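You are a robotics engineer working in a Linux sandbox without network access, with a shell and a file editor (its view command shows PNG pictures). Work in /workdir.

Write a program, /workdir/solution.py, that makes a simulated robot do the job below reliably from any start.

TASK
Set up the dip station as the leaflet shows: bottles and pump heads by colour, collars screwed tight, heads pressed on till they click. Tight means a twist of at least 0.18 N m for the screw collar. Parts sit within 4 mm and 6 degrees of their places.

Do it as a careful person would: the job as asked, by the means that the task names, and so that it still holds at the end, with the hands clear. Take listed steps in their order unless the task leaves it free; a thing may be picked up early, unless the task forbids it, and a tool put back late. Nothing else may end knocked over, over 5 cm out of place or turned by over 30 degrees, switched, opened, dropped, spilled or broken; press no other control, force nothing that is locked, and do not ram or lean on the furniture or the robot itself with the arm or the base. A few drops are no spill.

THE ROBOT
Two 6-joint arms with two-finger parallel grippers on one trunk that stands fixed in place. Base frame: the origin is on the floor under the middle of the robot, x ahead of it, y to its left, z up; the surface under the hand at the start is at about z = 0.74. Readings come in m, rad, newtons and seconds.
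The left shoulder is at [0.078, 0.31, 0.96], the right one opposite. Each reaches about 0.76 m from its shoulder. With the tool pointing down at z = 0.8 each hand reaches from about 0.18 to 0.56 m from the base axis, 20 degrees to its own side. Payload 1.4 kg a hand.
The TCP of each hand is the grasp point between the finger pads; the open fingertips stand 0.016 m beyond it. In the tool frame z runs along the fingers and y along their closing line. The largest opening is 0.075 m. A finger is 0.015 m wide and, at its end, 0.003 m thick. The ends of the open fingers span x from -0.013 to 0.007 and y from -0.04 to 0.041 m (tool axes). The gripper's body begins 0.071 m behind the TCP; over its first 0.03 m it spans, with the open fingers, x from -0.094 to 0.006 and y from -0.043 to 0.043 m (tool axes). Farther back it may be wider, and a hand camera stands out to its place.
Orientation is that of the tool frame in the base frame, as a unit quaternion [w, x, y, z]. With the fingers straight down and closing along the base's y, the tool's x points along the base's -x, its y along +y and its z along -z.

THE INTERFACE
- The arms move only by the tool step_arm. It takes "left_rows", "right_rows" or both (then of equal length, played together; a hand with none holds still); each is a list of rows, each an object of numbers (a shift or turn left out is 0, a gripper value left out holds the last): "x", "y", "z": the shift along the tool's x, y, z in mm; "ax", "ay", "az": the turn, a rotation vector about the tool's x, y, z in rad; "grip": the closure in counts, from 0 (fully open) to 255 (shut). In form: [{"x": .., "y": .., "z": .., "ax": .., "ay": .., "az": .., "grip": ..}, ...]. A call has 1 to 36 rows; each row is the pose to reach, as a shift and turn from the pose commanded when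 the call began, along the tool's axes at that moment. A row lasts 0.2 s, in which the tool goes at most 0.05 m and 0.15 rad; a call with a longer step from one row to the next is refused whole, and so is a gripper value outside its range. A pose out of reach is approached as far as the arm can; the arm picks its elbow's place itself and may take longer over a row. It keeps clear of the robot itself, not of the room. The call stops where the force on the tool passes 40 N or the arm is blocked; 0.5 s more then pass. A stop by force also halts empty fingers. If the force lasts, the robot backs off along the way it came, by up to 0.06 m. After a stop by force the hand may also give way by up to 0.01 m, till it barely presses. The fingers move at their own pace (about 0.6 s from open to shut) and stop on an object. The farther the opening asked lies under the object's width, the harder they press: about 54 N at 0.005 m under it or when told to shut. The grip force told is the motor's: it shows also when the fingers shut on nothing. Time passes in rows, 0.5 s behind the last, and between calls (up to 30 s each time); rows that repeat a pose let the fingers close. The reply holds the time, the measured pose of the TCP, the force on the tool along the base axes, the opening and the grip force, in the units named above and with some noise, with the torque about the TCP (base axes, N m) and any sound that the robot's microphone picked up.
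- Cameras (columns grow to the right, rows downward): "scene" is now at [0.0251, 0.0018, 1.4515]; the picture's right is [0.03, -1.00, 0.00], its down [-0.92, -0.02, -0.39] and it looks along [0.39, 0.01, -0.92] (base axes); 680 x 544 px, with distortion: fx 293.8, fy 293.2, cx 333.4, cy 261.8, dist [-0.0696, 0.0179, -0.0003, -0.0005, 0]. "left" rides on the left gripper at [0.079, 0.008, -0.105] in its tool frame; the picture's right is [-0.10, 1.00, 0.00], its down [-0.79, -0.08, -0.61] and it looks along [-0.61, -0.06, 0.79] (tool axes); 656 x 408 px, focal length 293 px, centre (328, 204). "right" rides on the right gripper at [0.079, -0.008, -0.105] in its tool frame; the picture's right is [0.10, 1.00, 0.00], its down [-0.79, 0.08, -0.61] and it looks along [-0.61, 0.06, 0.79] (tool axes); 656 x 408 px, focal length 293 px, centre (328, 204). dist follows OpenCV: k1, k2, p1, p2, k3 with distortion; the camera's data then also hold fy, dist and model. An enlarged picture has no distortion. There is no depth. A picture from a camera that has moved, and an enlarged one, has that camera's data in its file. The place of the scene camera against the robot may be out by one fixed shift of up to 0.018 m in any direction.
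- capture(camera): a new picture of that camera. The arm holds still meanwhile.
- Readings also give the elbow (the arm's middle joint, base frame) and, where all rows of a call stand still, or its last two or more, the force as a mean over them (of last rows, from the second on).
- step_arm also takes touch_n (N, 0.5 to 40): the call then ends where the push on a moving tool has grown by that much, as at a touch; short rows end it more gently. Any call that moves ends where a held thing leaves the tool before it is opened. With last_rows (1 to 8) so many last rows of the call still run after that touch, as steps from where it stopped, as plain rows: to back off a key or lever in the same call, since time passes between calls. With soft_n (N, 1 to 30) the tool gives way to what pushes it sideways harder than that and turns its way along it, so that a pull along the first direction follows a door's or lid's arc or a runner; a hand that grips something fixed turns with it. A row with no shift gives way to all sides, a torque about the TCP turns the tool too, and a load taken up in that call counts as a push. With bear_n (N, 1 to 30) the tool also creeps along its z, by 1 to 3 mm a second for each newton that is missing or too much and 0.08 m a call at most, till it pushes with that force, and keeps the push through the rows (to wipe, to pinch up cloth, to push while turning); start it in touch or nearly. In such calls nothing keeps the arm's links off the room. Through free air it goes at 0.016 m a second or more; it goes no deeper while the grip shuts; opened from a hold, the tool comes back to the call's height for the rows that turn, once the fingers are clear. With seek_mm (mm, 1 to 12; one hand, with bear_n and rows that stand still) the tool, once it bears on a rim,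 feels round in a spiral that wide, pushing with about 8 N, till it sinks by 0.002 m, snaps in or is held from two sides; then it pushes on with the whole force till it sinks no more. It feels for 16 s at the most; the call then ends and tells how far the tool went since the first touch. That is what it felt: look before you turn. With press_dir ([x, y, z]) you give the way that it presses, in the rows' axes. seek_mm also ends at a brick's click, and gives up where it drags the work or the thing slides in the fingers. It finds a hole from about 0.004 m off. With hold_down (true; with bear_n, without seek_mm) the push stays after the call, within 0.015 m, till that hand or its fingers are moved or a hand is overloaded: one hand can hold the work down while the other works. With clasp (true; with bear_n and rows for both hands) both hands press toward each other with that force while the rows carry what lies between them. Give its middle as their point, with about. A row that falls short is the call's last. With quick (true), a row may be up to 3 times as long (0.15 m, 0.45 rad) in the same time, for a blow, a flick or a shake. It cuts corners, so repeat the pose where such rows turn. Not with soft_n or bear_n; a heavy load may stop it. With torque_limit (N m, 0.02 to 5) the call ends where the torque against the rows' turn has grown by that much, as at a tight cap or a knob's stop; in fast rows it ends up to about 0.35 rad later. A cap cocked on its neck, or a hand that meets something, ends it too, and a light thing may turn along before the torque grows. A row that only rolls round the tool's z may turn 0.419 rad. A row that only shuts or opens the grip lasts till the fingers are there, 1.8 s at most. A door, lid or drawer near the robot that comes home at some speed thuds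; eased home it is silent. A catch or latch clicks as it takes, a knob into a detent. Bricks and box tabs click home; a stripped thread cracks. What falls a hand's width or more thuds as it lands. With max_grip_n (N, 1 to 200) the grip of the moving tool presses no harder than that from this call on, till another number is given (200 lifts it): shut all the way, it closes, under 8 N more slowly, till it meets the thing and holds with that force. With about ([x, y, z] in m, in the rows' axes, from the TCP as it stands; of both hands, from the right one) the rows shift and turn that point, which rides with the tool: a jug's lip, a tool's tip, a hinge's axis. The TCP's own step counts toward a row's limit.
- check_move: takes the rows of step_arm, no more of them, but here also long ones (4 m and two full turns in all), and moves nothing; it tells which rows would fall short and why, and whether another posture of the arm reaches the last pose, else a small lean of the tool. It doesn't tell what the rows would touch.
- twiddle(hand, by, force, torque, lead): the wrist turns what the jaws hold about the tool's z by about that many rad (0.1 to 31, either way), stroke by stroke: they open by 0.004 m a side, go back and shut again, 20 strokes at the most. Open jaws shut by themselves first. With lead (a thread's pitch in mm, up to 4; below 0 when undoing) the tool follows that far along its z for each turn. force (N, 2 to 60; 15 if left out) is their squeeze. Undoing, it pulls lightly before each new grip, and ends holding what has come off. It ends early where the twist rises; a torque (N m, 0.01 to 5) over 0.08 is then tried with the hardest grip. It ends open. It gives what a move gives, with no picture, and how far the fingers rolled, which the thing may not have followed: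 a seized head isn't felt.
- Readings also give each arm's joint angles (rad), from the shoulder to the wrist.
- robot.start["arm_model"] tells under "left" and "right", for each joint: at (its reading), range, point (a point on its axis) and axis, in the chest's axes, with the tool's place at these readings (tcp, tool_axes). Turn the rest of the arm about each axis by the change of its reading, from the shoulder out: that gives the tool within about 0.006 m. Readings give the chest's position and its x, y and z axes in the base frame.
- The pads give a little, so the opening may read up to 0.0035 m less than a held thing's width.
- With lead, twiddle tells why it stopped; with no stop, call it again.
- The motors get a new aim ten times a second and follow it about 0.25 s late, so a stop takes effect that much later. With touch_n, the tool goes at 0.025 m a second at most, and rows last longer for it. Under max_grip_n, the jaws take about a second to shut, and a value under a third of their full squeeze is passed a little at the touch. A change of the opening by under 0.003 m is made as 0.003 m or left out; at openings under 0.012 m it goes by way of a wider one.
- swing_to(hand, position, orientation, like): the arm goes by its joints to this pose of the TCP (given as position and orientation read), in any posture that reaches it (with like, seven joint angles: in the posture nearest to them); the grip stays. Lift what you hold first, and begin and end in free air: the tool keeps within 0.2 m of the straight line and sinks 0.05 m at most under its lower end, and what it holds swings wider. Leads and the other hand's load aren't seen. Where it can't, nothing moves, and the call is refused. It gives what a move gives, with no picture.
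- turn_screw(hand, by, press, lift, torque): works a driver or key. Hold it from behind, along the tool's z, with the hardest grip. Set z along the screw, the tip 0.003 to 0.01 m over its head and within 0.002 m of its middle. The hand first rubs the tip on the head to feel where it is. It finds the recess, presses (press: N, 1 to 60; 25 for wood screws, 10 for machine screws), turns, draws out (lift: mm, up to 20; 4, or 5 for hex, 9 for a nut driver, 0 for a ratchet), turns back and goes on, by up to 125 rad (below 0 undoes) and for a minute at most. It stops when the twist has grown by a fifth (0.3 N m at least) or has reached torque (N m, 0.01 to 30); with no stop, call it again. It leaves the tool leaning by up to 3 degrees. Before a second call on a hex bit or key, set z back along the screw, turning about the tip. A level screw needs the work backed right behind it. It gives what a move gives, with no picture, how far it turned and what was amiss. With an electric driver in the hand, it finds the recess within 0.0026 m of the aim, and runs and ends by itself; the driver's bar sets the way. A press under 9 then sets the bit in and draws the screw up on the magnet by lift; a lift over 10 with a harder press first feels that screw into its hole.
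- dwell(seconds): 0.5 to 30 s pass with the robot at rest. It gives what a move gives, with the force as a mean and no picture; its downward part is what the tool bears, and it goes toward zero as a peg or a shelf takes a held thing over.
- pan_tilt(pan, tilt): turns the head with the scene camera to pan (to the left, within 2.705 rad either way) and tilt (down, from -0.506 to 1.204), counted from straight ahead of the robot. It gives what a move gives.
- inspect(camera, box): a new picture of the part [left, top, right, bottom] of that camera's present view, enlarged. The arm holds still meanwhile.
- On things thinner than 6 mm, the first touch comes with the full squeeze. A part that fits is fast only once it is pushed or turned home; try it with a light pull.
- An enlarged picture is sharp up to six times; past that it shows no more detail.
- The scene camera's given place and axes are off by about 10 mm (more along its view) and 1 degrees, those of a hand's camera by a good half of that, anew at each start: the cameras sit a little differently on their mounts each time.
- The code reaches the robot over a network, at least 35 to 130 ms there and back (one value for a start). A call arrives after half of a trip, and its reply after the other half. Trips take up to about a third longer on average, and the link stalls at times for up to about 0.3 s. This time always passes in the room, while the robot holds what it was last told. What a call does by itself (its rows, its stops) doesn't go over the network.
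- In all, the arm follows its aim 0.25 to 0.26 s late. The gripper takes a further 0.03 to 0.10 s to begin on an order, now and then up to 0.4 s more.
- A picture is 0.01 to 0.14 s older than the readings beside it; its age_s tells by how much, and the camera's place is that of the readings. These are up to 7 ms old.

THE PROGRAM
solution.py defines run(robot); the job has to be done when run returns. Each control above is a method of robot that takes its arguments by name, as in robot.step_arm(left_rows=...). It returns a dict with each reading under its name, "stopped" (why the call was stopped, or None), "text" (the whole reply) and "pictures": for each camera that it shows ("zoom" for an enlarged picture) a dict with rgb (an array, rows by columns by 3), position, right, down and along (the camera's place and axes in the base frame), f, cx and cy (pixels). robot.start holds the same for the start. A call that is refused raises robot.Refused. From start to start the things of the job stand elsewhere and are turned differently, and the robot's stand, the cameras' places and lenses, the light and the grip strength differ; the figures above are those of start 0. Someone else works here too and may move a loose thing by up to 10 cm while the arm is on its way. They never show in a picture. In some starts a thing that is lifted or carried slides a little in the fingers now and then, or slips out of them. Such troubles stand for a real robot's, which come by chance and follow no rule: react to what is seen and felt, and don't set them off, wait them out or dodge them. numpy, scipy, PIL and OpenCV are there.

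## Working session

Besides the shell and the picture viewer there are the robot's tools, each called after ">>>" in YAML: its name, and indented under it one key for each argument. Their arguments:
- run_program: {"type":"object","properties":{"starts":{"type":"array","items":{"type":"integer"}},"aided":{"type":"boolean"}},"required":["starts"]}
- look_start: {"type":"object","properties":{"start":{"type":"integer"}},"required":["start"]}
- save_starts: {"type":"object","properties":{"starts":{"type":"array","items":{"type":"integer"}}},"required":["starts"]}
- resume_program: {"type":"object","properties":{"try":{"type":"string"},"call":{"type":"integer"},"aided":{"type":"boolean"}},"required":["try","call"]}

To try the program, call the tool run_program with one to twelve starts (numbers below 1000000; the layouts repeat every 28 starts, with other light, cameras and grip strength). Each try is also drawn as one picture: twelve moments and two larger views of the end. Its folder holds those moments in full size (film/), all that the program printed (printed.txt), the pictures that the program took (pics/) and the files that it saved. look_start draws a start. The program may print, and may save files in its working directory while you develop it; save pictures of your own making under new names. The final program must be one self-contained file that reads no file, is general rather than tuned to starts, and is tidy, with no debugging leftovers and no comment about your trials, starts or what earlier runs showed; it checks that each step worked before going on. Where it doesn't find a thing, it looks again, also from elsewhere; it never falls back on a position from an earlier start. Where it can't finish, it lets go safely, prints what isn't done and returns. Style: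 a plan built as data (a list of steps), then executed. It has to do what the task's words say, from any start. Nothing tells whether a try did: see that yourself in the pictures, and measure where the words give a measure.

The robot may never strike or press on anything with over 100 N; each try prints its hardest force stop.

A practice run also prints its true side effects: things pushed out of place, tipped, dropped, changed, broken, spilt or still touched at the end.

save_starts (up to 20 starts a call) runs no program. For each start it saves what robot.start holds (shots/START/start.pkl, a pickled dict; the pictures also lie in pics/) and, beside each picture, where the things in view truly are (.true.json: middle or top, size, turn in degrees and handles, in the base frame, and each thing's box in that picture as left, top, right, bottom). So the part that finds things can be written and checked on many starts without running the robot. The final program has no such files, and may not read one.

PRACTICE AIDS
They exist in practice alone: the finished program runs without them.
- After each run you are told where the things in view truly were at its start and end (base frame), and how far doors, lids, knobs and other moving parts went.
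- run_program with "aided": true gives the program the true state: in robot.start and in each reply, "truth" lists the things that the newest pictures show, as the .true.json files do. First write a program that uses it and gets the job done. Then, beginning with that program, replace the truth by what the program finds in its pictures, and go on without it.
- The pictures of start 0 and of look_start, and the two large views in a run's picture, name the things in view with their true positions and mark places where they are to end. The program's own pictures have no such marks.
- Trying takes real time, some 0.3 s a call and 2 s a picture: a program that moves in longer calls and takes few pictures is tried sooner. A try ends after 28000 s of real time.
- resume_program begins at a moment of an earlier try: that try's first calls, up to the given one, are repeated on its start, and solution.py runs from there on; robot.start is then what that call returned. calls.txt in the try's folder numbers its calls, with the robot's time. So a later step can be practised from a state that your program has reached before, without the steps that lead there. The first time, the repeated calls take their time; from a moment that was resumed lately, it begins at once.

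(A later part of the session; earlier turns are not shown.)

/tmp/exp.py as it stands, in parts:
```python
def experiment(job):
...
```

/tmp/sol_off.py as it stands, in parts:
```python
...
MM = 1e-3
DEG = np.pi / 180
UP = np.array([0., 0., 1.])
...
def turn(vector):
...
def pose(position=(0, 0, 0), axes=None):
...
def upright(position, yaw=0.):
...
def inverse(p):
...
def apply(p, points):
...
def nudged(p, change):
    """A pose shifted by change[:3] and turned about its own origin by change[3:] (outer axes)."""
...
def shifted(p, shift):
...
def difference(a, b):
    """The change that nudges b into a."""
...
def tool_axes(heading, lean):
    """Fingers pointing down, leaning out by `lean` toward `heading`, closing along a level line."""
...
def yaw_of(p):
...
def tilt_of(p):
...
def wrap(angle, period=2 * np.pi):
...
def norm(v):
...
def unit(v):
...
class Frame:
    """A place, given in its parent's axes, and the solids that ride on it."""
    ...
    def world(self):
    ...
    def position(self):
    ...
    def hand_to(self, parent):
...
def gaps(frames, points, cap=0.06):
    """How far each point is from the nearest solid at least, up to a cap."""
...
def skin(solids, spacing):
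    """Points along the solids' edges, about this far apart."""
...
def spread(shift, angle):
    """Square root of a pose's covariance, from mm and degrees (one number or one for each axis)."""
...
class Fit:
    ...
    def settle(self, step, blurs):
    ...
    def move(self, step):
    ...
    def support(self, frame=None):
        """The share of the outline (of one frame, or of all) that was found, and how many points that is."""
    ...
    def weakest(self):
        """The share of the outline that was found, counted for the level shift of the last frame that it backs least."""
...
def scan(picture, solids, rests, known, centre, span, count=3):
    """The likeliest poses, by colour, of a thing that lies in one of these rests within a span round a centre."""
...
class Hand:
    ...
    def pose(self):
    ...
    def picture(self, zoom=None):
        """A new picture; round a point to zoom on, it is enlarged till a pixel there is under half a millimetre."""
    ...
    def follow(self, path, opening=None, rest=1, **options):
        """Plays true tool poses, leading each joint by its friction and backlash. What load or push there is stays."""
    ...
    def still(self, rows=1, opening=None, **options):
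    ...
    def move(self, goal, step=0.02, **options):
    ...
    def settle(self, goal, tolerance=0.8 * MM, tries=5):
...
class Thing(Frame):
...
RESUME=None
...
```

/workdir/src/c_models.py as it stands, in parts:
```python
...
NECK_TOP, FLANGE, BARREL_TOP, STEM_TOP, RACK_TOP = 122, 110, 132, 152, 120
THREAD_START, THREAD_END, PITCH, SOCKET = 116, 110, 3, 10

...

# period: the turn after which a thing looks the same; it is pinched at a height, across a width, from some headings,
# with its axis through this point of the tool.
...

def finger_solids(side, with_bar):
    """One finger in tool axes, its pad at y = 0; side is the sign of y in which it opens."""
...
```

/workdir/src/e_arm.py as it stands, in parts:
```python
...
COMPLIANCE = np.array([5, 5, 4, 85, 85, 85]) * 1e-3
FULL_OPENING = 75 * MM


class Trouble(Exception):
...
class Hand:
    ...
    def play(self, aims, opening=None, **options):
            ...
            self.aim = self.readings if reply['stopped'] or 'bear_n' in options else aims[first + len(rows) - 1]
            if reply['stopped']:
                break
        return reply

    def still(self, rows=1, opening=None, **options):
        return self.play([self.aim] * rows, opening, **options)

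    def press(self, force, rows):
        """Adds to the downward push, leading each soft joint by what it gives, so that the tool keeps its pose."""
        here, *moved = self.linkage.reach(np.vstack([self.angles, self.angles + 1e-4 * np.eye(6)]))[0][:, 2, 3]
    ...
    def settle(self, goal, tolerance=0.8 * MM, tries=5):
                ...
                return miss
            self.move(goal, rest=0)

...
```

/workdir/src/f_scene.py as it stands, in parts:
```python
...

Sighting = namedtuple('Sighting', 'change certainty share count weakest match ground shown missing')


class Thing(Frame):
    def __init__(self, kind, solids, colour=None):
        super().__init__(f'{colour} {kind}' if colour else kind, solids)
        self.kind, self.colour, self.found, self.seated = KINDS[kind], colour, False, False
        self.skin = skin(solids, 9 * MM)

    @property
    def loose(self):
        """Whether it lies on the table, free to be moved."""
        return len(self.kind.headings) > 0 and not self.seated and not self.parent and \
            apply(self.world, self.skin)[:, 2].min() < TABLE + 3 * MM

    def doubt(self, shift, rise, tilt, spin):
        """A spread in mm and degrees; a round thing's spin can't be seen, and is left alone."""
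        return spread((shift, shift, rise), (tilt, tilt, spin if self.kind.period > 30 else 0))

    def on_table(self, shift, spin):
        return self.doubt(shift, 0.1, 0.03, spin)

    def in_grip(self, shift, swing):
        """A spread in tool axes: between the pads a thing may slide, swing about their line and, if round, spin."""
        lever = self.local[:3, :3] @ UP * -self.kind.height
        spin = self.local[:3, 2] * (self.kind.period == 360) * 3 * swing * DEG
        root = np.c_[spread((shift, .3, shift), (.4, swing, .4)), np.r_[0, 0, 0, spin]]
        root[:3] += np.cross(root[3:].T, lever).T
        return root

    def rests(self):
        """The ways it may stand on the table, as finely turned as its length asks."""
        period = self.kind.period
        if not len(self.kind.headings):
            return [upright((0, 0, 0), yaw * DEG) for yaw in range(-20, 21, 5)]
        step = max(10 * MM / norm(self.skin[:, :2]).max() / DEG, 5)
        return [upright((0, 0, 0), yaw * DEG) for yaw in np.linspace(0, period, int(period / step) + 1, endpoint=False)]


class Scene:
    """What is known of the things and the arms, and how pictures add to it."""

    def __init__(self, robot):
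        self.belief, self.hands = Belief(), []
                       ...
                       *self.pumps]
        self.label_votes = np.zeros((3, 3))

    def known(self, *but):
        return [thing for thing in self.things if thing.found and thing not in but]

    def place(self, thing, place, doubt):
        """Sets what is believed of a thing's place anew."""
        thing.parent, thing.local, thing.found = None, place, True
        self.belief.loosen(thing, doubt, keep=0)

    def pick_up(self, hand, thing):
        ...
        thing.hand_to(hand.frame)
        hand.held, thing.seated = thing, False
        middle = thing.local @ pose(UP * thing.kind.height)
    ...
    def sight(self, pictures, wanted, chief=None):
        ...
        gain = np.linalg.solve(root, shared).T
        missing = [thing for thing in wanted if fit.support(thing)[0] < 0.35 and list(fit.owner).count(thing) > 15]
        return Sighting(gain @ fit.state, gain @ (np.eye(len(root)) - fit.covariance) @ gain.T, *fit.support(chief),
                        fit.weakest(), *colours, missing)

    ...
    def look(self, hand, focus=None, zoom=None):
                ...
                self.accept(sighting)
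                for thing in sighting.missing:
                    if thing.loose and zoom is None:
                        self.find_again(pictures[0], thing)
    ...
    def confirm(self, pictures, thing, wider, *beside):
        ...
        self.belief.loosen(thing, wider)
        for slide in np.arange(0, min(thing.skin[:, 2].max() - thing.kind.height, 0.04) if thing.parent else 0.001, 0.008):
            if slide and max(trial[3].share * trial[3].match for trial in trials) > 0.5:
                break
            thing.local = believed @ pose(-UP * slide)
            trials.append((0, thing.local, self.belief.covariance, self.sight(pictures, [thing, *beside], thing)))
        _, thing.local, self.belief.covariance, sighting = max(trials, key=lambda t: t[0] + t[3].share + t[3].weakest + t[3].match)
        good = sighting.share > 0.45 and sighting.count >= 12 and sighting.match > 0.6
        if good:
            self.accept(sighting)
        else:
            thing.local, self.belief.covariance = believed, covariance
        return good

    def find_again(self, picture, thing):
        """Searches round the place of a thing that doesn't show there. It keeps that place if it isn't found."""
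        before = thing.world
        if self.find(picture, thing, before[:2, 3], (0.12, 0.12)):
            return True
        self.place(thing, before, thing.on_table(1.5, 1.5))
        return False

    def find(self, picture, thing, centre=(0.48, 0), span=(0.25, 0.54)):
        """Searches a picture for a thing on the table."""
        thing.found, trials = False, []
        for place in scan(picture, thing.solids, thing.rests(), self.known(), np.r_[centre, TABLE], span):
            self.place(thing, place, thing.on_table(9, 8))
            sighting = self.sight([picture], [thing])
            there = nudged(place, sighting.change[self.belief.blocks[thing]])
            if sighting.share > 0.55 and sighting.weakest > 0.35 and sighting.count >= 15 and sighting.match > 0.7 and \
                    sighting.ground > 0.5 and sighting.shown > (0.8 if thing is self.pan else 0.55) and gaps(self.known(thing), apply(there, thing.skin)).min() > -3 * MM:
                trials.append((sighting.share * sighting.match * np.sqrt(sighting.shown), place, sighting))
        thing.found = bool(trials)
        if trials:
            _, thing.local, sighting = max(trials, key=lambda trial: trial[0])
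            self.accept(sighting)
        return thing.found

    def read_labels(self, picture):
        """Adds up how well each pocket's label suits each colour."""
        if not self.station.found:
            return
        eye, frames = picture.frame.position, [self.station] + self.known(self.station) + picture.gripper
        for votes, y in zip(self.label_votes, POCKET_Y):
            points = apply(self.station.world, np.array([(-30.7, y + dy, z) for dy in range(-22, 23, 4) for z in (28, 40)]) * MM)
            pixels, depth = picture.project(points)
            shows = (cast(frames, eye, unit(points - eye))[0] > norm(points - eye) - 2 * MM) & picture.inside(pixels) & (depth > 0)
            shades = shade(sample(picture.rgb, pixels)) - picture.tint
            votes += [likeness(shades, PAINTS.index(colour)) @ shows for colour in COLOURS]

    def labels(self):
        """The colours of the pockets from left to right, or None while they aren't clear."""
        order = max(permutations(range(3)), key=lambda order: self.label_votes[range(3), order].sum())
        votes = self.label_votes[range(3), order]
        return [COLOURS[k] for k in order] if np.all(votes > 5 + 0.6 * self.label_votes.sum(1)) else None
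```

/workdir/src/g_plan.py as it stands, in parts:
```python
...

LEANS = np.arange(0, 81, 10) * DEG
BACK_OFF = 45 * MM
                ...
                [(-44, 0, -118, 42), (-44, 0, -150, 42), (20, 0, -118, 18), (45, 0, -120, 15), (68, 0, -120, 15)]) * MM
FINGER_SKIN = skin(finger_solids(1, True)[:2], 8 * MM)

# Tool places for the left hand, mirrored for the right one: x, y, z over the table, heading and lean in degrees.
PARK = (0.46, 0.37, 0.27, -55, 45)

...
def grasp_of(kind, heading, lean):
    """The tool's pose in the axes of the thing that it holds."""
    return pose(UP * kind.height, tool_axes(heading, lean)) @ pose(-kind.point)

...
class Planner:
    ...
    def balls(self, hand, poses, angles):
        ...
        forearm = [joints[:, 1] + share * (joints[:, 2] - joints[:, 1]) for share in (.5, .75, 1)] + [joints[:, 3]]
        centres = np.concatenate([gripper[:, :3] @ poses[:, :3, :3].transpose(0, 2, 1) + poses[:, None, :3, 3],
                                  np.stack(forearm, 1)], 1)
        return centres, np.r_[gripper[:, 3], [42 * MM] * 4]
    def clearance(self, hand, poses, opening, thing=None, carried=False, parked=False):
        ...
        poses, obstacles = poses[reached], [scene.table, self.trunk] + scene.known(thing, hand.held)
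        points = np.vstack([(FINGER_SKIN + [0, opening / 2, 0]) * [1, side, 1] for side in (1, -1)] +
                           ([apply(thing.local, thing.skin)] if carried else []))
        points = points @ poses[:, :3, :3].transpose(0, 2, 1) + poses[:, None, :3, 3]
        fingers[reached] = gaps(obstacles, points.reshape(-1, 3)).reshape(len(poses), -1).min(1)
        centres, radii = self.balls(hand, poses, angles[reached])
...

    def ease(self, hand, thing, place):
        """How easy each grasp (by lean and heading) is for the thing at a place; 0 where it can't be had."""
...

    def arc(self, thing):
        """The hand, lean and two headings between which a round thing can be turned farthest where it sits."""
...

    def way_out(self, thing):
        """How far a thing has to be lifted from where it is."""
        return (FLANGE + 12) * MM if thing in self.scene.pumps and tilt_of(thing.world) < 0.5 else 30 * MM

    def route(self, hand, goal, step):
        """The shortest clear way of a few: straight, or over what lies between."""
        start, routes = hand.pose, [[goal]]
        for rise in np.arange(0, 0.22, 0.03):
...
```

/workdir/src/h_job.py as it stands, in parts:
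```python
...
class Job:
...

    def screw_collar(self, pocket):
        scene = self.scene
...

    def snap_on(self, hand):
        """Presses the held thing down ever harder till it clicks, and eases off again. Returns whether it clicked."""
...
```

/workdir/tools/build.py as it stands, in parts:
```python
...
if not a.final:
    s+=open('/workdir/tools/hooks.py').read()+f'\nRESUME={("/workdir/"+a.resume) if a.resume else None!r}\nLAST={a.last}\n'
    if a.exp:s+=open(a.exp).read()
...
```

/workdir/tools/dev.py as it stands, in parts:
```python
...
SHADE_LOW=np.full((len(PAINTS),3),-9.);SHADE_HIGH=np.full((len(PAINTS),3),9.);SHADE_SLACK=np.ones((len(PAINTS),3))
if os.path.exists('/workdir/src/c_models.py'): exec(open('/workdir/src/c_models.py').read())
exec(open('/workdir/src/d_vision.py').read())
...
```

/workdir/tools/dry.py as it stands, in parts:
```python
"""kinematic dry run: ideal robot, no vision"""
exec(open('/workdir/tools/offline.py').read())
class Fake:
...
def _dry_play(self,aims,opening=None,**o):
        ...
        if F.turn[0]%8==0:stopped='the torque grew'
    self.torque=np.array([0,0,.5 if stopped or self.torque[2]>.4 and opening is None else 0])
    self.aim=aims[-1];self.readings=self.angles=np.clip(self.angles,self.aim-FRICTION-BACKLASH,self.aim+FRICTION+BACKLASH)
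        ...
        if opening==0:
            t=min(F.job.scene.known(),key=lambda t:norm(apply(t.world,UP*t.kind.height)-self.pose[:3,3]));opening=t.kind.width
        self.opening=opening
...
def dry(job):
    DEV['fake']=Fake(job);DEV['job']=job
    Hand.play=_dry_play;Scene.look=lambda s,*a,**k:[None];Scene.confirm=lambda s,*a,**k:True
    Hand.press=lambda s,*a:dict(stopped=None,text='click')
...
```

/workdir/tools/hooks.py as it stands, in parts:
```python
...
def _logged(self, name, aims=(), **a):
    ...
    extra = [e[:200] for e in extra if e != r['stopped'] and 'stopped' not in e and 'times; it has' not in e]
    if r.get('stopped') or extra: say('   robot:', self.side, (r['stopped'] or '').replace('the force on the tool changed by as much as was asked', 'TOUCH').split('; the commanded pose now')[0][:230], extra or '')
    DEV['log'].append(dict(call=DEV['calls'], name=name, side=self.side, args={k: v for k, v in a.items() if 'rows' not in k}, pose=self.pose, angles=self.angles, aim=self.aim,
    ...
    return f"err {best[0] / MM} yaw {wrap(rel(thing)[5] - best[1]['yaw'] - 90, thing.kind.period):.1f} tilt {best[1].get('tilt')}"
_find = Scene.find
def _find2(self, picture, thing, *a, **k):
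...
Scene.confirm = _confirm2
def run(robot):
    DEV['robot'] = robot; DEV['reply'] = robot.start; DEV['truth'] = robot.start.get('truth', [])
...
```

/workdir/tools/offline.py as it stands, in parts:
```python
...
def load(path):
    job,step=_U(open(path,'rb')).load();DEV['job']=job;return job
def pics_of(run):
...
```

```bash
cd /workdir; grep -v "look\|found\|confirm" runs/035_start4/log.txt | cut -c1-420; cd runs/035_start4; python ../../tools/mont.py /workdir/view/m.png 2 1 z_0a_o.png z_0b_o.png z_0a_h.png z_0b_h.png
```

```text
[345 0s] TRUTH [('screw collar', [0.609, 0.086, 0.865], -88.0), ('leaflet', [0.741, 0.261, 0.873], -83.0)]
[355 527s] open 37.0 rise [0.1, 0.46] 
   tight [(-90.0, 2, [609, 86, 808]), (-58.0, 2, [609, 87, 835]), (-90.0, 2, [610, 88, 866])] 
  opened [(-90.0, 0, [609, 85, 807]), (-39.0, 0, [609, 85, 834]), (-69.0, 0, [609, 85, 865])]
[370 542s] open 37.1 rise [0.07, 0.09, 0.06, 0.13, 0.25, 0.33, 0.46] 
   tight [(-91.0, 0, [608, 85, 807]), (-41.0, 0, [608, 85, 834]), (-88.0, 0, [608, 85, 865])] 
  opened [(-91.0, 0, [608, 85, 807]), (-41.0, 0, [608, 85, 834]), (-88.0, 0, [608, 85, 865])]
[379 550s] open 35.7 rise [0.34, 0.49] 
   tight [(-91.0, 0, [608, 85, 807]), (-41.0, 0, [608, 85, 834]), (-92.0, 0, [608, 85, 865])] 
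  opened [(-91.0, 0, [608, 85, 807]), (-41.0, 0, [608, 85, 834]), (-91.0, 0, [608, 85, 865])]
[387 556s] open 36.8 rise [0.56] 
   tight [(-91.0, 1, [608, 86, 807]), (-41.0, 1, [608, 86, 834]), (-92.0, 1, [608, 86, 865])] 
  opened [(-91.0, 0, [608, 85, 807]), (-41.0, 0, [608, 85, 834]), (-92.0, 0, [608, 85, 865])]
[395 562s] open 35.5 rise [0.53] 
   tight [(-91.0, 1, [608, 85, 807]), (-42.0, 1, [608, 85, 834]), (-93.0, 1, [608, 86, 865])] 
  opened [(-91.0, 0, [608, 85, 807]), (-41.0, 0, [608, 84, 834]), (-92.0, 0, [608, 85, 865])]
[419 592s] [(-2, 0.62), (-4, 0.77), (-6, 0.74), (-8, 0.92), (-11, 0.89), (-13, 1.04), (-16, 0.93), (-19, 0.91), (-23, 0.36), (-27, 0.5), (-29, 0.9), (-30, 1.17), (-33, 1.19), (-35, 1.15), (-38, 1.13), (-41, 1.13), (-44, 1.22), (-47, 1.2), (-50, 1.12), (-53, 1.16), (-57, 1.24), (-60, 1.28)] [(-91.0, 1, [609, 86, 808]), (-45.0, 1, [609, 86, 834]), (-124.0, 1, [609, 87, 865])]
[422 593s] [(-91.0, 0, [608, 85, 807]), (-34.0, 0, [609, 85, 834]), (-103.0, 0, [608, 85, 865])]
[422 593s] END
```

View /workdir/view/m.png

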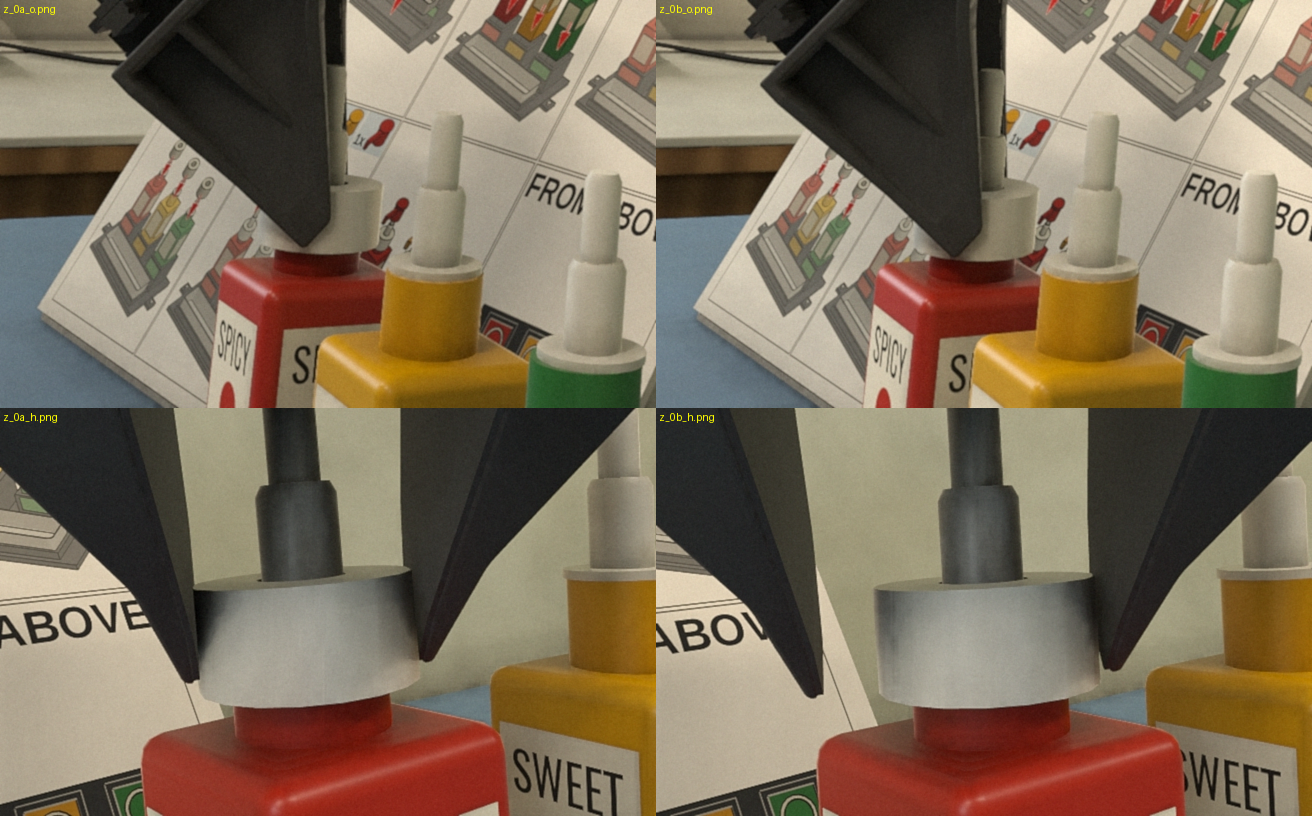

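```bash
cd /workdir; cat > /tmp/e1.py <<'E'
import sys; sys.path.insert(0,'tools')
from ed import *
cut('src/h_job.py','    def screw_collar(self, pocket):','    def snap_on(self, hand):','''    def twist_home(self, hand, centre):
        """Turns what is held in small steps till it resists well, and takes the twist off again. Returns how far it went."""
        start = hand.pose
        turned = lambda: -yaw_of(hand.pose @ inverse(start))
        for _ in range(20):
            if hand.follow([swung(start, centre, -turned() - 0.04)], rest=2)['stopped'] or hand.torque[2] > TWIST:
                break
        went = turned() if hand.torque[2] > TWIST else np.inf
        say('    twist', turned() / DEG, np.round(hand.torque, 2).tolist(), hand.force, difference(hand.pose, swung(start, centre, -turned())) / U)
        for _ in range(5):
            hand.follow([swung(start, centre, 0.007 - turned())], rest=2)
            if hand.torque[2] < 0.1:
                break
        say('    eased', turned() / DEG, np.round(hand.torque, 2).tolist(), hand.force, difference(hand.pose, swung(start, centre, -turned())) / U)
        return went

    def screw_collar(self, pocket):
        """Runs a collar down in long strokes, then tightens it from a centred grip till a new grip finds it tight."""
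        scene = self.scene
        pump, bottle, collar = scene.pumps[pocket], scene.bottles[self.order[pocket]], scene.collars[pocket]
        hand, lean, first, last = self.planner.arc(collar)
        last, width = max(last, first - 100 * DEG), collar.kind.width
        say('ARC', hand.side, lean / DEG, first / DEG, last / DEG)
        self.park(self.other(hand), collar.position)
        grasp = lambda heading: pose(collar.position) @ grasp_of(collar.kind, heading, lean)
        self.travel(hand, backed_off(grasp(first)), width + 14 * MM)
        self.watch(hand, collar, pump, bottle)
        hand.move(grasp(first), 0.006, touch_n=8)
        heading, run, down = first, 0., False
        for count in range(30):
            hand.follow([grasp(h) for h in np.linspace(heading, first, int((first - heading) / 0.12) + 2)[1:]])
            if down or count == 0:
                scene.confirm(scene.look(hand, collar), collar, collar.doubt(1, 2, 1, 0), pump, bottle)
            hand.settle(grasp(first), 0.9 * MM if down else 1.8 * MM, 4)
            hand.still(2, 0.)
            start = hand.pose
            if down:
                went = self.twist_home(hand, collar.position)
                down = went < np.inf
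                say('    before release', dev_collar(self, hand, collar))
            else:
                went = np.inf
                down = bool(hand.follow([swung(start, collar.position, -angle, -angle * LEAD)
                                         for angle in np.arange(0.08, first - last, 0.08)], torque_limit=0.3)['stopped'])
            stroke = -yaw_of(hand.pose @ inverse(start))
            heading, run = first - stroke, run + stroke
            say('  stroke %.0f %.0f' % (stroke / DEG, run / DEG), np.round(hand.torque, 2).tolist(), hand.force, difference(collar.world, bottle.world)[:3] / MM)
            height = max(collar.position[2] - stroke * LEAD, bottle.position[2] + THREAD_END * MM)
            scene.place(collar, pose(np.r_[apply(bottle.world, UP * THREAD_END * MM)[:2], height]), collar.doubt(.5, .7, .5, 0))
            hand.still(2, width + 10 * MM)
            if down: say('    after release', dev_collar(self, hand, collar))
            if went < 6 * DEG:
                break
        hand.move(backed_off(hand.pose), 0.01)
        self.watch(hand, collar, pump, bottle)
        say('TIGHT', difference(collar.world, bottle.world) / U, dev_collar(self, hand, collar))

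''')
sub('src/c_models.py','THREAD_START, THREAD_END, PITCH, SOCKET = 116, 110, 3, 10','THREAD_START, THREAD_END, SOCKET = 116, 110, 10\nLEAD = 3 * MM / (2 * np.pi)\nTWIST = 0.52')
sub('tools/hooks.py','_find = Scene.find','''def dev_collar(job, hand, collar):
    job.other(hand).picture(); y = rel(collar)[1] * MM
    return [(t['yaw'], t['tilt']) for t in DEV['truth'] if abs(t['centre'][1] - y) < .02 and abs(t['centre'][0] - .608) < .02]
_find = Scene.find''')
E
python /tmp/e1.py; grep -n PITCH src/*.py; for s in 1 4 6; do grep STEP runs/026_start$s/log.txt | tr '\n' ' ' | cut -c1-600; echo; done; python tools/build.py --resume runs/026_start4/ck_0294.pkl --last 14
```

```text
[0 0s] STEP 0 survey [32 50s] STEP 1 pan [72 97s] STEP 2 bottle [99 141s] STEP 3 bottle [128 178s] STEP 4 bottle [166 237s] STEP 5 pump [190 281s] STEP 6 pump [218 322s] STEP 7 pump [242 361s] STEP 8 collar [301 438s] STEP 9 screw [347 544s] STEP 10 collar [379 585s] STEP 11 screw [446 718s] STEP 12 collar [474 757s] STEP 13 screw [520 866s] STEP 14 head [558 913s] STEP 15 head [599 966s] STEP 16 head 

[0 0s] STEP 0 survey [32 49s] STEP 1 pan [79 112s] STEP 2 bottle [119 164s] STEP 3 bottle [158 210s] STEP 4 bottle [189 264s] STEP 5 pump [215 308s] STEP 6 pump [236 343s] STEP 7 pump [265 384s] STEP 8 collar [294 423s] STEP 9 screw [340 524s] STEP 10 collar [365 558s] STEP 11 screw [434 688s] STEP 12 collar [466 730s] STEP 13 screw [514 836s] STEP 14 head 

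[0 0s] STEP 0 survey [32 53s] STEP 1 pan [75 120s] STEP 2 bottle [109 170s] STEP 3 bottle [145 222s] STEP 4 bottle [185 287s] STEP 5 pump [215 337s] STEP 6 pump [245 382s] STEP 7 pump [271 423s] STEP 8 collar [312 475s] STEP 9 screw [364 587s] STEP 10 collar [396 630s] STEP 11 screw [457 756s] STEP 12 collar [497 805s] STEP 13 screw [543 915s] STEP 14 head [597 984s] STEP 15 head [658 1058s] STEP 16 head 

1684 lines
```

>>> resume_program:
  try: "026_start4"
  call: 294
  aided: true

```text
start 4: the program ran to its end; ended at 963 s after 360 calls; force stops 0; side effects: none; picture: runs/036_start4/film.png
truly, at the start (base frame, m): drip pan middle [0.376, 0.125, 0.752], turned -66.0 degrees; red dip bottle middle [0.541, 0.3, 0.801], turned -94.0 degrees; pump middle [0.628, -0.24, 0.826], turned -90.0 degrees; yellow dip bottle middle [0.547, 0.222, 0.801], turned -87.0 degrees; pump middle [0.628, -0.3, 0.826], turned -90.0 degrees; green dip bottle middle [0.457, 0.387, 0.801], turned -104.0 degrees; pump middle [0.628, -0.36, 0.826], turned -90.0 degrees; screw collar middle [0.388, -0.084, 0.749], turned -88.0 degrees; red pump head middle [0.357, -0.262, 0.752], turned 178.0 degrees; screw collar middle [0.526, -0.174, 0.749], turned -91.0 degrees; yellow pump head middle [0.413, -0.395, 0.752], turned -175.0 degrees; screw collar middle [0.527, -0.358, 0.749], turned -92.0 degrees; green pump head middle [0.438, -0.21, 0.752], turned -180.0 degrees
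truly, at the end (base frame, m): drip pan middle [0.539, 0.0, 0.758], turned -90.0 degrees; red dip bottle middle [0.608, 0.085, 0.807], turned -91.0 degrees; pump middle [0.608, 0.085, 0.834], turned -54.0 degrees; yellow dip bottle middle [0.608, 0.0, 0.807], turned -91.0 degrees; pump middle [0.608, 0.0, 0.834], turned -72.0 degrees; green dip bottle middle [0.608, -0.085, 0.807], turned -90.0 degrees; pump middle [0.608, -0.085, 0.834], turned -63.0 degrees; screw collar middle [0.608, 0.085, 0.865], turned -96.0 degrees; red pump head middle [0.357, -0.262, 0.752], turned 178.0 degrees; screw collar middle [0.608, 0.0, 0.865], turned -97.0 degrees; yellow pump head middle [0.413, -0.395, 0.752], turned -175.0 degrees; screw collar middle [0.608, -0.085, 0.865], turned -60.0 degrees; green pump head middle [0.438, -0.21, 0.752], turned -180.0 degrees; leaflet middle [0.741, 0.261, 0.873], turned -83.0 degrees
```

```bash
cd /workdir; grep "twist\|eased\|release\|TIGHT\|STEP\|ARC\|torque grew" runs/036_start4/log.txt | cut -c1-150
```

```text
[294 0s] STEP 9 screw
[294 0s] ARC left 50.0 35.0 -65.0
[335 520s]    robot: left stopped in row 16 (left hand): the torque grew by the amount asked; the commanded pose is now the measured one 
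[337 521s]     after release [(-90.0, 0), (-50.0, 0), (-67.0, 0)]
[356 543s]     twist 27.026446810126107 [0.14, -0.01, 0.55] [ 1.9 -3.7 -1.6] [-0.8  0.9  0.  -0.2  0.3  0. ]
[359 547s]     eased 27.024494822341758 [-0.14, 0.24, 0.08] [-0.4 -1.2  1.3] [-0.4  0.4 -0.6  0.5  0.3  0. ]
[360 547s]     before release [(-91.0, 0), (-54.0, 0), (-95.0, 0)]
[362 548s]     after release [(-91.0, 0), (-54.0, 0), (-95.0, 0)]
[371 557s]     twist 3.1955664105265504 [0.13, 0.04, 0.59] [ 2.9 -3.5  0.7] [-1.1  1.2  1.1 -0.2 -0.4 -0. ]
[375 561s]     eased 2.5597363878150476 [-0.06, 0.06, 0.01] [ 1.  -1.4  3.7] [ 0.   1.  -0.3  0.5 -0.  -0. ]
[376 561s]     before release [(-91.0, 1), (-54.0, 1), (-96.0, 1)]
[378 563s]     after release [(-91.0, 0), (-54.0, 0), (-96.0, 0)]
[382 564s] TIGHT [ -0.5  -0.1 110.    0.    0.2 -89.1] [(-91.0, 0), (-54.0, 0), (-96.0, 0)]
[382 564s] STEP 10 collar
[417 606s] STEP 11 screw
[417 606s] ARC left 70.0 29.999999999999996 -45.0
[474 722s]    robot: left stopped in row 5 (left hand): the torque grew by the amount asked; the commanded pose is now the measured one 
[476 724s]     after release [(-89.0, 0), (-69.0, 0), (-86.0, 0)]
[487 736s]     twist 11.769661658147406 [-0.24, 0.11, 0.66] [ 3.8 -4.  -4.7] [ 0.5 -0.8  0.1 -1.1  0.3  0. ]
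[492 742s]     eased 11.883674862758118 [-0.18, 0.0, 0.06] [ 0.8 -1.4 -5.1] [ 0.5 -1.5  2.3  0.2  0.  -0. ]
[493 742s]     before release [(-91.0, 1), (-71.0, 1), (-91.0, 1)]
[495 743s]     after release [(-89.0, 0), (-69.0, 0), (-90.0, 0)]
[509 757s]     twist 15.68324013784974 [0.0, 0.01, 0.59] [ 5.5 -4.8 -2.9] [ 0.6  0.1  0.  -0.6 -0.  -0. ]
[514 763s]     eased 15.152499560252794 [-0.08, -0.22, 0.03] [-0.1  2.  -2.5] [ 0.  -1.1  1.6  0.3  0.2  0. ]
[515 763s]     before release [(-91.0, 1), (-71.0, 1), (-94.0, 1)]
[517 764s]     after release [(-90.0, 0), (-70.0, 0), (-93.0, 0)]
[529 777s]     twist 12.109132578228682 [-0.06, 0.02, 0.55] [-3.4 -3.5  1.4] [-0.3  0.9  1.   0.3  0.   0. ]
[533 782s]     eased 10.861460478247423 [0.2, -0.02, -0.08] [-2.5  2.6  1.6] [-0.1  1.   0.8  0.2 -0.3 -0. ]
[534 782s]     before release [(-90.0, 1), (-71.0, 1), (-95.0, 1)]
[536 783s]     after release [(-90.0, 0), (-71.0, 0), (-95.0, 0)]
[545 792s]     twist 3.3126817992012625 [0.08, -0.16, 0.62] [ 2.8 -4.8 -1. ] [ 0.1  0.2 -0.2 -0.8 -0.8 -0. ]
[547 794s]     eased 3.53721617921871 [-0.01, -0.04, 0.03] [-0.1 -0.7 -0.8] [ 0.4 -1.4 -1.  -0.2  0.4 -0. ]
[548 794s]     before release [(-91.0, 0), (-72.0, 0), (-97.0, 0)]
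[550 795s]     after release [(-91.0, 0), (-72.0, 0), (-97.0, 0)]
[554 797s] TIGHT [  0.4  -0.  109.9  -0.1  -0.  -89.5] [(-91.0, 0), (-72.0, 0), (-97.0, 0)]
[554 797s] STEP 12 collar
[592 844s] STEP 13 screw
[592 844s] ARC right 50.0 75.0 -24.999999999999996
[631 940s]    robot: right stopped in row 18 (right hand): the torque grew by the amount asked; the commanded pose is now the measured one 
[633 942s]     after release [(-90.0, 0), (-62.0, 0), (-58.0, 0)]
[642 952s]     twist 2.739242442581115 [-0.06, -0.29, 0.58] [-0.8 -1.2  0.3] [-0.9 -0.3  0.3 -0.4 -0.5  0. ]
[647 958s]     eased 2.277821859903634 [-0.11, 0.01, 0.06] [-1.6 -1.8  4.4] [ 0.4  0.   0.2  0.5  0.5 -0. ]
[648 958s]     before release [(-90.0, 2), (-63.0, 2), (-61.0, 2)]
[650 959s]     after release [(-90.0, 0), (-63.0, 0), (-60.0, 0)]
[654 961s] TIGHT [  0.7   0.2 110.   -0.3  -0.2 -89.2] [(-90.0, 0), (-63.0, 0), (-60.0, 0)]
[654 961s] STEP 14 head
```

```bash
cd /workdir; cp -r src /tmp/src_036; grep -h -B1 -A2 "seek\|sank\|sunk\|felt" runs/026_start*/log.txt | grep -v "look\|confirm" | cut -c1-200 | head -20; grep -h "HEAD" runs/026_start*/log.txt | cut -c1-100; grep -h "SEATED" runs/026_start*/log.txt | cut -c1-90 | awk 'NR%2'; python - <<'E'
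import pickle,glob,numpy as np
d=pickle.load(open(sorted(glob.glob('/workdir/shots/*/start.pkl'))[0],'rb'));print(d['arm_model']['left']['range'])
E
```

```text
[72 94s]   lowered [ 0.6 -0.1  6.8 -0.   0.1  0.2] [-4.1  1.3 -1. ]
[73 106s]    robot: left stopped in row 3 (left hand): it sank and bears again, or is held from two sides; the commanded pose is now the measured one ['the left tool went since the first touch: [-0.00
[74 108s]   lowered [-0.4 -4.  -1.9 -0.8  0.4  0.4] [-4.6 -0.1  0.1]
[558 913s] HEAD [-0.5 -0.1 -9.9  0.2  1.9  1.1]
[599 966s] HEAD [-0.3 -0.5 -9.9 -0.6  0.5 -0.5]
[656 1031s] HEAD [ 0.1 -0.1 -9.8 -0.7  1.4  0.3]
[597 984s] HEAD [  0.1  -0.6 -10.1  -0.8   1.3  -0.4]
[658 1058s] HEAD [ -0.2  -0.2 -10.1  -0.4   0.8  -0.3]
[768 1184s] HEAD [ -0.1   0.3 -10.    0.8   0.8   0.7]
[72 97s] SEATED pan [-1.3 -1.   0.9  0.   1.1  0.1]
[128 178s] SEATED red bottle [ 0.1  0.8  0.5  0.2 -0.2 -0.3]
[190 281s] SEATED pump [ 1.4  2.3  0.3  0.3 -0.3  0.1]
[242 361s] SEATED pump [ 2.3  1.4  0.3  0.  -0.6  0.2]
[119 164s] SEATED yellow bottle [ 0.4 -0.3  0.7  0.2 -0.   0.7]
[189 264s] SEATED green bottle [ 0.   0.3  0.6  0.2 -0.2  0.2]
[236 343s] SEATED pump [ 1.4  1.5  0.2 -0.1 -0.3  0.3]
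[75 120s] SEATED pan [-0.5  7.7  2.8  0.  -0.3  0.1]
[145 222s] SEATED red bottle [-0.2  0.8  0.5  0.2 -0.2  0.8]
[215 337s] SEATED pump [0.9 1.6 0.3 0.  0.  0.1]
[271 423s] SEATED pump [ 2.8  0.8  0.2 -0.  -0.7  0.1]
[[-2.58309, 3.01942], [-1.53589, 2.05949], [0.0, 0.0], [0.03491, 3.05433], [-1.53589, 1.53589], [0.03491, 3.10669], [-2.05949, 2.05949]]
```

```bash
cd /workdir; cat > /tmp/e2.py <<'E'
import sys; sys.path.insert(0,'tools')
from ed import *
# ---- models
cut('src/c_models.py','# period: the turn after','def finger_solids','''# period: the turn after which a thing looks the same. It is pinched across a width, at one height from its top side and at
# another from below, from some headings, with its axis through a point of the tool. Fallen, it has one of the sides down.
Kind = namedtuple('Kind', 'period width height low headings point sides')
TIP, ALL_ROUND = np.array([-3, 0, 9]) * MM, np.arange(0, 360, 15)
KINDS = {'station': Kind(360, 0, 0, 0, (), TIP, ()), 'rack': Kind(180, 0, 0, 0, (), TIP, ()),
         'pan': Kind(180, 50 * MM, 21 * MM, 21 * MM, (90, 270), TIP, ()),
         'bottle': Kind(90, 48 * MM, 78 * MM, 60 * MM, (0, 90, 180, 270), np.array([-4, 0, 1]) * MM, [(1, 0, 0)]),
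         'pump': Kind(15, 13.8 * MM, 125.5 * MM, 125.5 * MM, ALL_ROUND, TIP, [(1, 0, -.09)]),
         'collar': Kind(15, 37.6 * MM, 12.5 * MM, 5.5 * MM, ALL_ROUND, TIP, [(1, 0, 0), (0, 0, 1)]),
         'head': Kind(360, 28 * MM, 15 * MM, 9 * MM, ALL_ROUND, TIP, [(-.22, .97, -.095), (-.22, -.97, -.095), (0, 0, 1)])}


''')
sub('src/c_models.py','TWIST = 0.52','TWIST, FIRM_TWIST = 0.58, 0.36')
# ---- arm
sub('src/e_arm.py','''            if reply['stopped']:
                break
        return reply
''','''            if reply['stopped']:
                break
        if self.held and self.opening < 3 * MM:
            thing, self.held = self.held, None
            thing.hand_to(None)
            thing.trust = LOST
            raise Trouble(f'the {thing.name} slipped out of the fingers')
        return reply
''')
sub('src/e_arm.py','''            self.move(goal, rest=0)''','''            self.move(nudged(goal @ point, -0.2 * min(attempt, 1) * miss) @ inverse(point), rest=2)''')
sub('src/e_arm.py','FULL_OPENING = 75 * MM\n','FULL_OPENING = 75 * MM\nLOST, SEEN, SURE = range(3)\n')
# ---- scene
cut('src/f_scene.py','class Thing(Frame):','class Scene:','''class Thing(Frame):
    """A part: trust tells how well its place is known, haunts where it may sit other than on the table."""

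    def __init__(self, kind, solids, colour=None):
        super().__init__(f'{colour} {kind}' if colour else kind, solids)
        self.kind, self.colour, self.trust, self.seated, self.haunts = KINDS[kind], colour, LOST, False, []
        self.skin = skin(solids, 9 * MM)

    @property
    def points(self):
        return apply(self.world, self.skin)

    @property
    def loose(self):
        """Whether it lies on the table, free to be moved."""
        return len(self.kind.headings) > 0 and not self.seated and not self.parent and self.points[:, 2].min() < TABLE + 3 * MM

    def doubt(self, shift, rise, tilt, spin):
        """A spread in mm and degrees; a round thing's turn about its own axis can't be seen, and is left alone."""
        root, axis = spread((shift, shift, rise), (tilt, tilt, spin)), self.world[:3, 2]
        if self.kind.period < 30:
            root[3:] -= np.outer(axis, axis) @ root[3:]
        root[:3] += np.cross(root[3:].T, axis * [1, 1, 0] * -self.skin[:, 2].max() / 2).T
        return root

    def on_table(self, shift, spin):
        return self.doubt(shift, 0.1, 0.03, spin) if tilt_of(self.world) < DEG else self.doubt(shift, 0.7, 1.5, spin)

    def in_grip(self, shift, swing):
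        """A spread in tool axes: between the pads a thing may slide, swing about their line and, if round, spin."""
        lever = self.local[:3, :3] @ UP * -self.kind.height
        spin = self.local[:3, 2] * (self.kind.period == 360) * 3 * swing * DEG
        root = np.c_[spread((shift, .3, shift), (.4, swing, .4)), np.r_[0, 0, 0, spin]]
        root[:3] += np.cross(root[3:].T, lever).T
        return root

    def resting(self, side):
        """Its pose on a level top at the origin, with this side down."""
        axes = Rotation.align_vectors([-UP], [unit(np.array(side, float))])[0].as_matrix()
        corners = np.vstack([solid.points for solid in self.solids]) @ axes.T
        return pose(np.r_[-axes[:2, 2] * self.skin[:, 2].max() / 2, -corners[:, 2].min()], axes)

    def rests(self, fallen):
        """The ways it may stand on the table, or lie if it may have fallen, as finely turned as its length asks."""
        if not len(self.kind.headings):
            return [upright((0, 0, 0), yaw * DEG) for yaw in range(-20, 21, 5)]
        rests = []
        for side in [-UP, *self.kind.sides * fallen]:
            rest, period = self.resting(side), self.kind.period if abs(side[2]) == 1 else 360
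            step = max(10 * MM / norm(apply(rest, self.skin)[:, :2]).max() / DEG, 5)
            rests += [upright((0, 0, 0), yaw * DEG) @ rest for yaw in np.linspace(0, period, int(period / step) + 1, endpoint=False)]
        return rests

    def sits(self, seat):
        """Whether it is believed to be home in a seat."""
        miss = difference(self.world @ pose(UP * self.kind.height), seat @ pose(UP * self.kind.height))
        askew = abs(wrap(yaw_of(inverse(seat) @ self.world), self.kind.period * DEG)) * (self.kind.period > 30)
        return norm(miss[:2]) < 3.5 * MM and abs(miss[2]) < 2.5 * MM and max(tilt_of(self.world), askew) < 4 * DEG


''')
sub('src/f_scene.py','self.label_votes = np.zeros((3, 3))','self.label_votes, self.disturbed = np.zeros((3, 3)), False')
sub('src/f_scene.py','if thing.found and thing not in but]','if thing.trust and thing not in but]')
sub('src/f_scene.py','''        thing.parent, thing.local, thing.found = None, place, True
        self.belief.loosen(thing, doubt, keep=0)''','''        thing.parent, thing.local, thing.trust = None, place, max(thing.trust, SEEN)
        self.belief.loosen(thing, doubt, keep=0)''')
sub('src/f_scene.py',"ground shown missing')","ground shown present missing')")
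sub('src/f_scene.py','''        missing = [thing for thing in wanted if fit.support(thing)[0] < 0.35 and list(fit.owner).count(thing) > 15]
''','''        shares = {thing: fit.support(thing)[0] for thing in wanted if list(fit.owner).count(thing) > 15}
''')
sub('src/f_scene.py','fit.weakest(), *colours, missing)','fit.weakest(), *colours, [t for t in shares if shares[t] > 0.55], [t for t in shares if shares[t] < 0.35])')
sub('src/f_scene.py','''                for thing in sighting.missing:
''','''                for thing in sighting.present:
                    thing.trust = SURE
                for thing in sighting.missing:
''')
sub('src/f_scene.py','''        for slide in np.arange(0, min(thing.skin[:, 2].max() - thing.kind.height, 0.04) if thing.parent else 0.001, 0.008):''',
'''        above = thing.points[:, 2].max() - apply(thing.world, UP * thing.kind.height)[2]
        for slide in np.arange(0, np.clip(above, 0.001, 0.04) if thing.parent else 0.001, 0.008):''')
sub('src/f_scene.py','''            thing.local = believed @ pose(-UP * slide)
''','''            thing.local = shifted(believed, -slide * (thing.parent.world[2, :3] if thing.parent else UP))
''')
sub('src/f_scene.py','''        if good:
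            self.accept(sighting)
''','''        if good:
            self.accept(sighting)
            thing.trust = SURE
''')
cut('src/f_scene.py','    def find_again(self, picture, thing):','    def read_labels','''    def find_again(self, picture, thing):
        """Searches round the place of a thing that doesn't show there. Not found, it keeps that place with less trust."""
        before, trust = thing.world, thing.trust
        if not self.find(picture, thing, before[:2, 3], (0.12, 0.12)):
            thing.local = before
            self.place(thing, before, thing.on_table(1.5, 1.5))
            thing.trust = trust - 1

    def find(self, picture, thing, centre=(0.48, 0), span=(0.25, 0.54)):
        """Searches a picture for a thing on the table or in its haunts."""
        thing.trust, before, trials = LOST, thing.local, []
        places = scan(picture, thing.solids, thing.rests(self.disturbed), self.known(), np.r_[centre, TABLE], span)
        for place in places + thing.haunts:
            thing.local = place
            doubt = thing.on_table(9, 8) if len(trials) < len(places) else thing.doubt(2, 3, 2, 8)
            self.place(thing, place, doubt)
            sighting = self.sight([picture], [thing])
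            there = apply(nudged(place, sighting.change[self.belief.blocks[thing]]), thing.skin)
            share, ground, shown = (0.7, 0.8, 0.8) if thing is self.pan else (0.55, 0.5, 0.55)
            good = sighting.share > share and sighting.weakest > 0.35 and sighting.count >= 15 and sighting.match > 0.7
            if len(trials) < len(places):
                good &= sighting.ground > ground and sighting.shown > shown and gaps(self.known(thing), there).min() > -3 * MM
            trials.append((good * sighting.share * sighting.match * np.sqrt(sighting.shown), place, doubt, sighting))
        merit, place, doubt, sighting = max(trials, key=lambda trial: trial[0], default=(0,) * 4)
        if merit:
            self.place(thing, place, doubt)
            self.accept(sighting)
        else:
            thing.local, thing.trust = before, LOST
        return bool(merit)

    def take_stock(self, hand):
        """Takes a picture and searches it for all that is lost. At first, the pumps are expected in the rack."""
        picture, = self.look(hand)
        for thing in self.things:
            if not thing.trust and (thing is self.station or self.station.trust) and (self.disturbed or thing not in self.pumps):
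                self.find(picture, thing)
        if not self.disturbed:
            self.read_labels(picture)
            for pump, slot in zip(self.pumps, self.slots() if self.rack.trust else ()):
                if not pump.trust:
                    self.place(pump, slot, spread((2, 2, .5), (.5, .5, 0)))

    def slots(self):
        return [self.rack.world @ pose(np.array([0, y, RACK_TOP - FLANGE]) * MM) for y in RACK_Y]

''')
sub('src/f_scene.py','if not self.station.found:','if not self.station.trust:')
sub('src/f_scene.py',"if thing.loose and zoom is None:","if (thing.loose or thing is self.rack and not self.disturbed) and zoom is None:")
# ---- planner
sub('src/g_plan.py','LEANS = np.arange(0, 81, 10) * DEG','LEANS = np.arange(-170, 181, 10) * DEG')
sub('src/g_plan.py','''    return pose(UP * kind.height, tool_axes(heading, lean)) @ pose(-kind.point)''','''    return pose(UP * (kind.height if abs(lean) < 105 * DEG else kind.low), tool_axes(heading, lean)) @ pose(-kind.point)


def finger_points(opening):
    return np.vstack([(FINGER_SKIN + [0, opening / 2, 0]) * [1, side, 1] for side in (1, -1)])


def carried_by(poses, points):
    return points @ poses[:, :3, :3].transpose(0, 2, 1) + poses[:, None, :3, 3]''')
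sub('src/g_plan.py','''        points = np.vstack([(FINGER_SKIN + [0, opening / 2, 0]) * [1, side, 1] for side in (1, -1)] +
                           ([apply(thing.local, thing.skin)] if carried else []))
        points = points @ poses[:, :3, :3].transpose(0, 2, 1) + poses[:, None, :3, 3]
''','''        points = carried_by(poses, np.vstack([finger_points(opening)] + ([apply(thing.local, thing.skin)] if carried else [])))
''')
sub('src/g_plan.py','''np.concatenate([gripper[:, :3] @ poses[:, :3, :3].transpose(0, 2, 1) + poses[:, None, :3, 3],
                                  np.stack(forearm, 1)], 1)''','''np.concatenate([carried_by(poses, gripper[:, :3]), np.stack(forearm, 1)], 1)''')
cut('src/g_plan.py','    def ease(self, hand, thing, place):','    def arc(self, thing):','''    def grasps(self, thing):
        """A thing's grasps by lean and heading, and how well the gripper keeps clear of its other parts in each (0 to 1)."""
        kind = thing.kind
        grasps = np.array([grasp_of(kind, heading * DEG, lean) for lean in LEANS for heading in kind.headings])
        model = [Frame('', thing.solids)]
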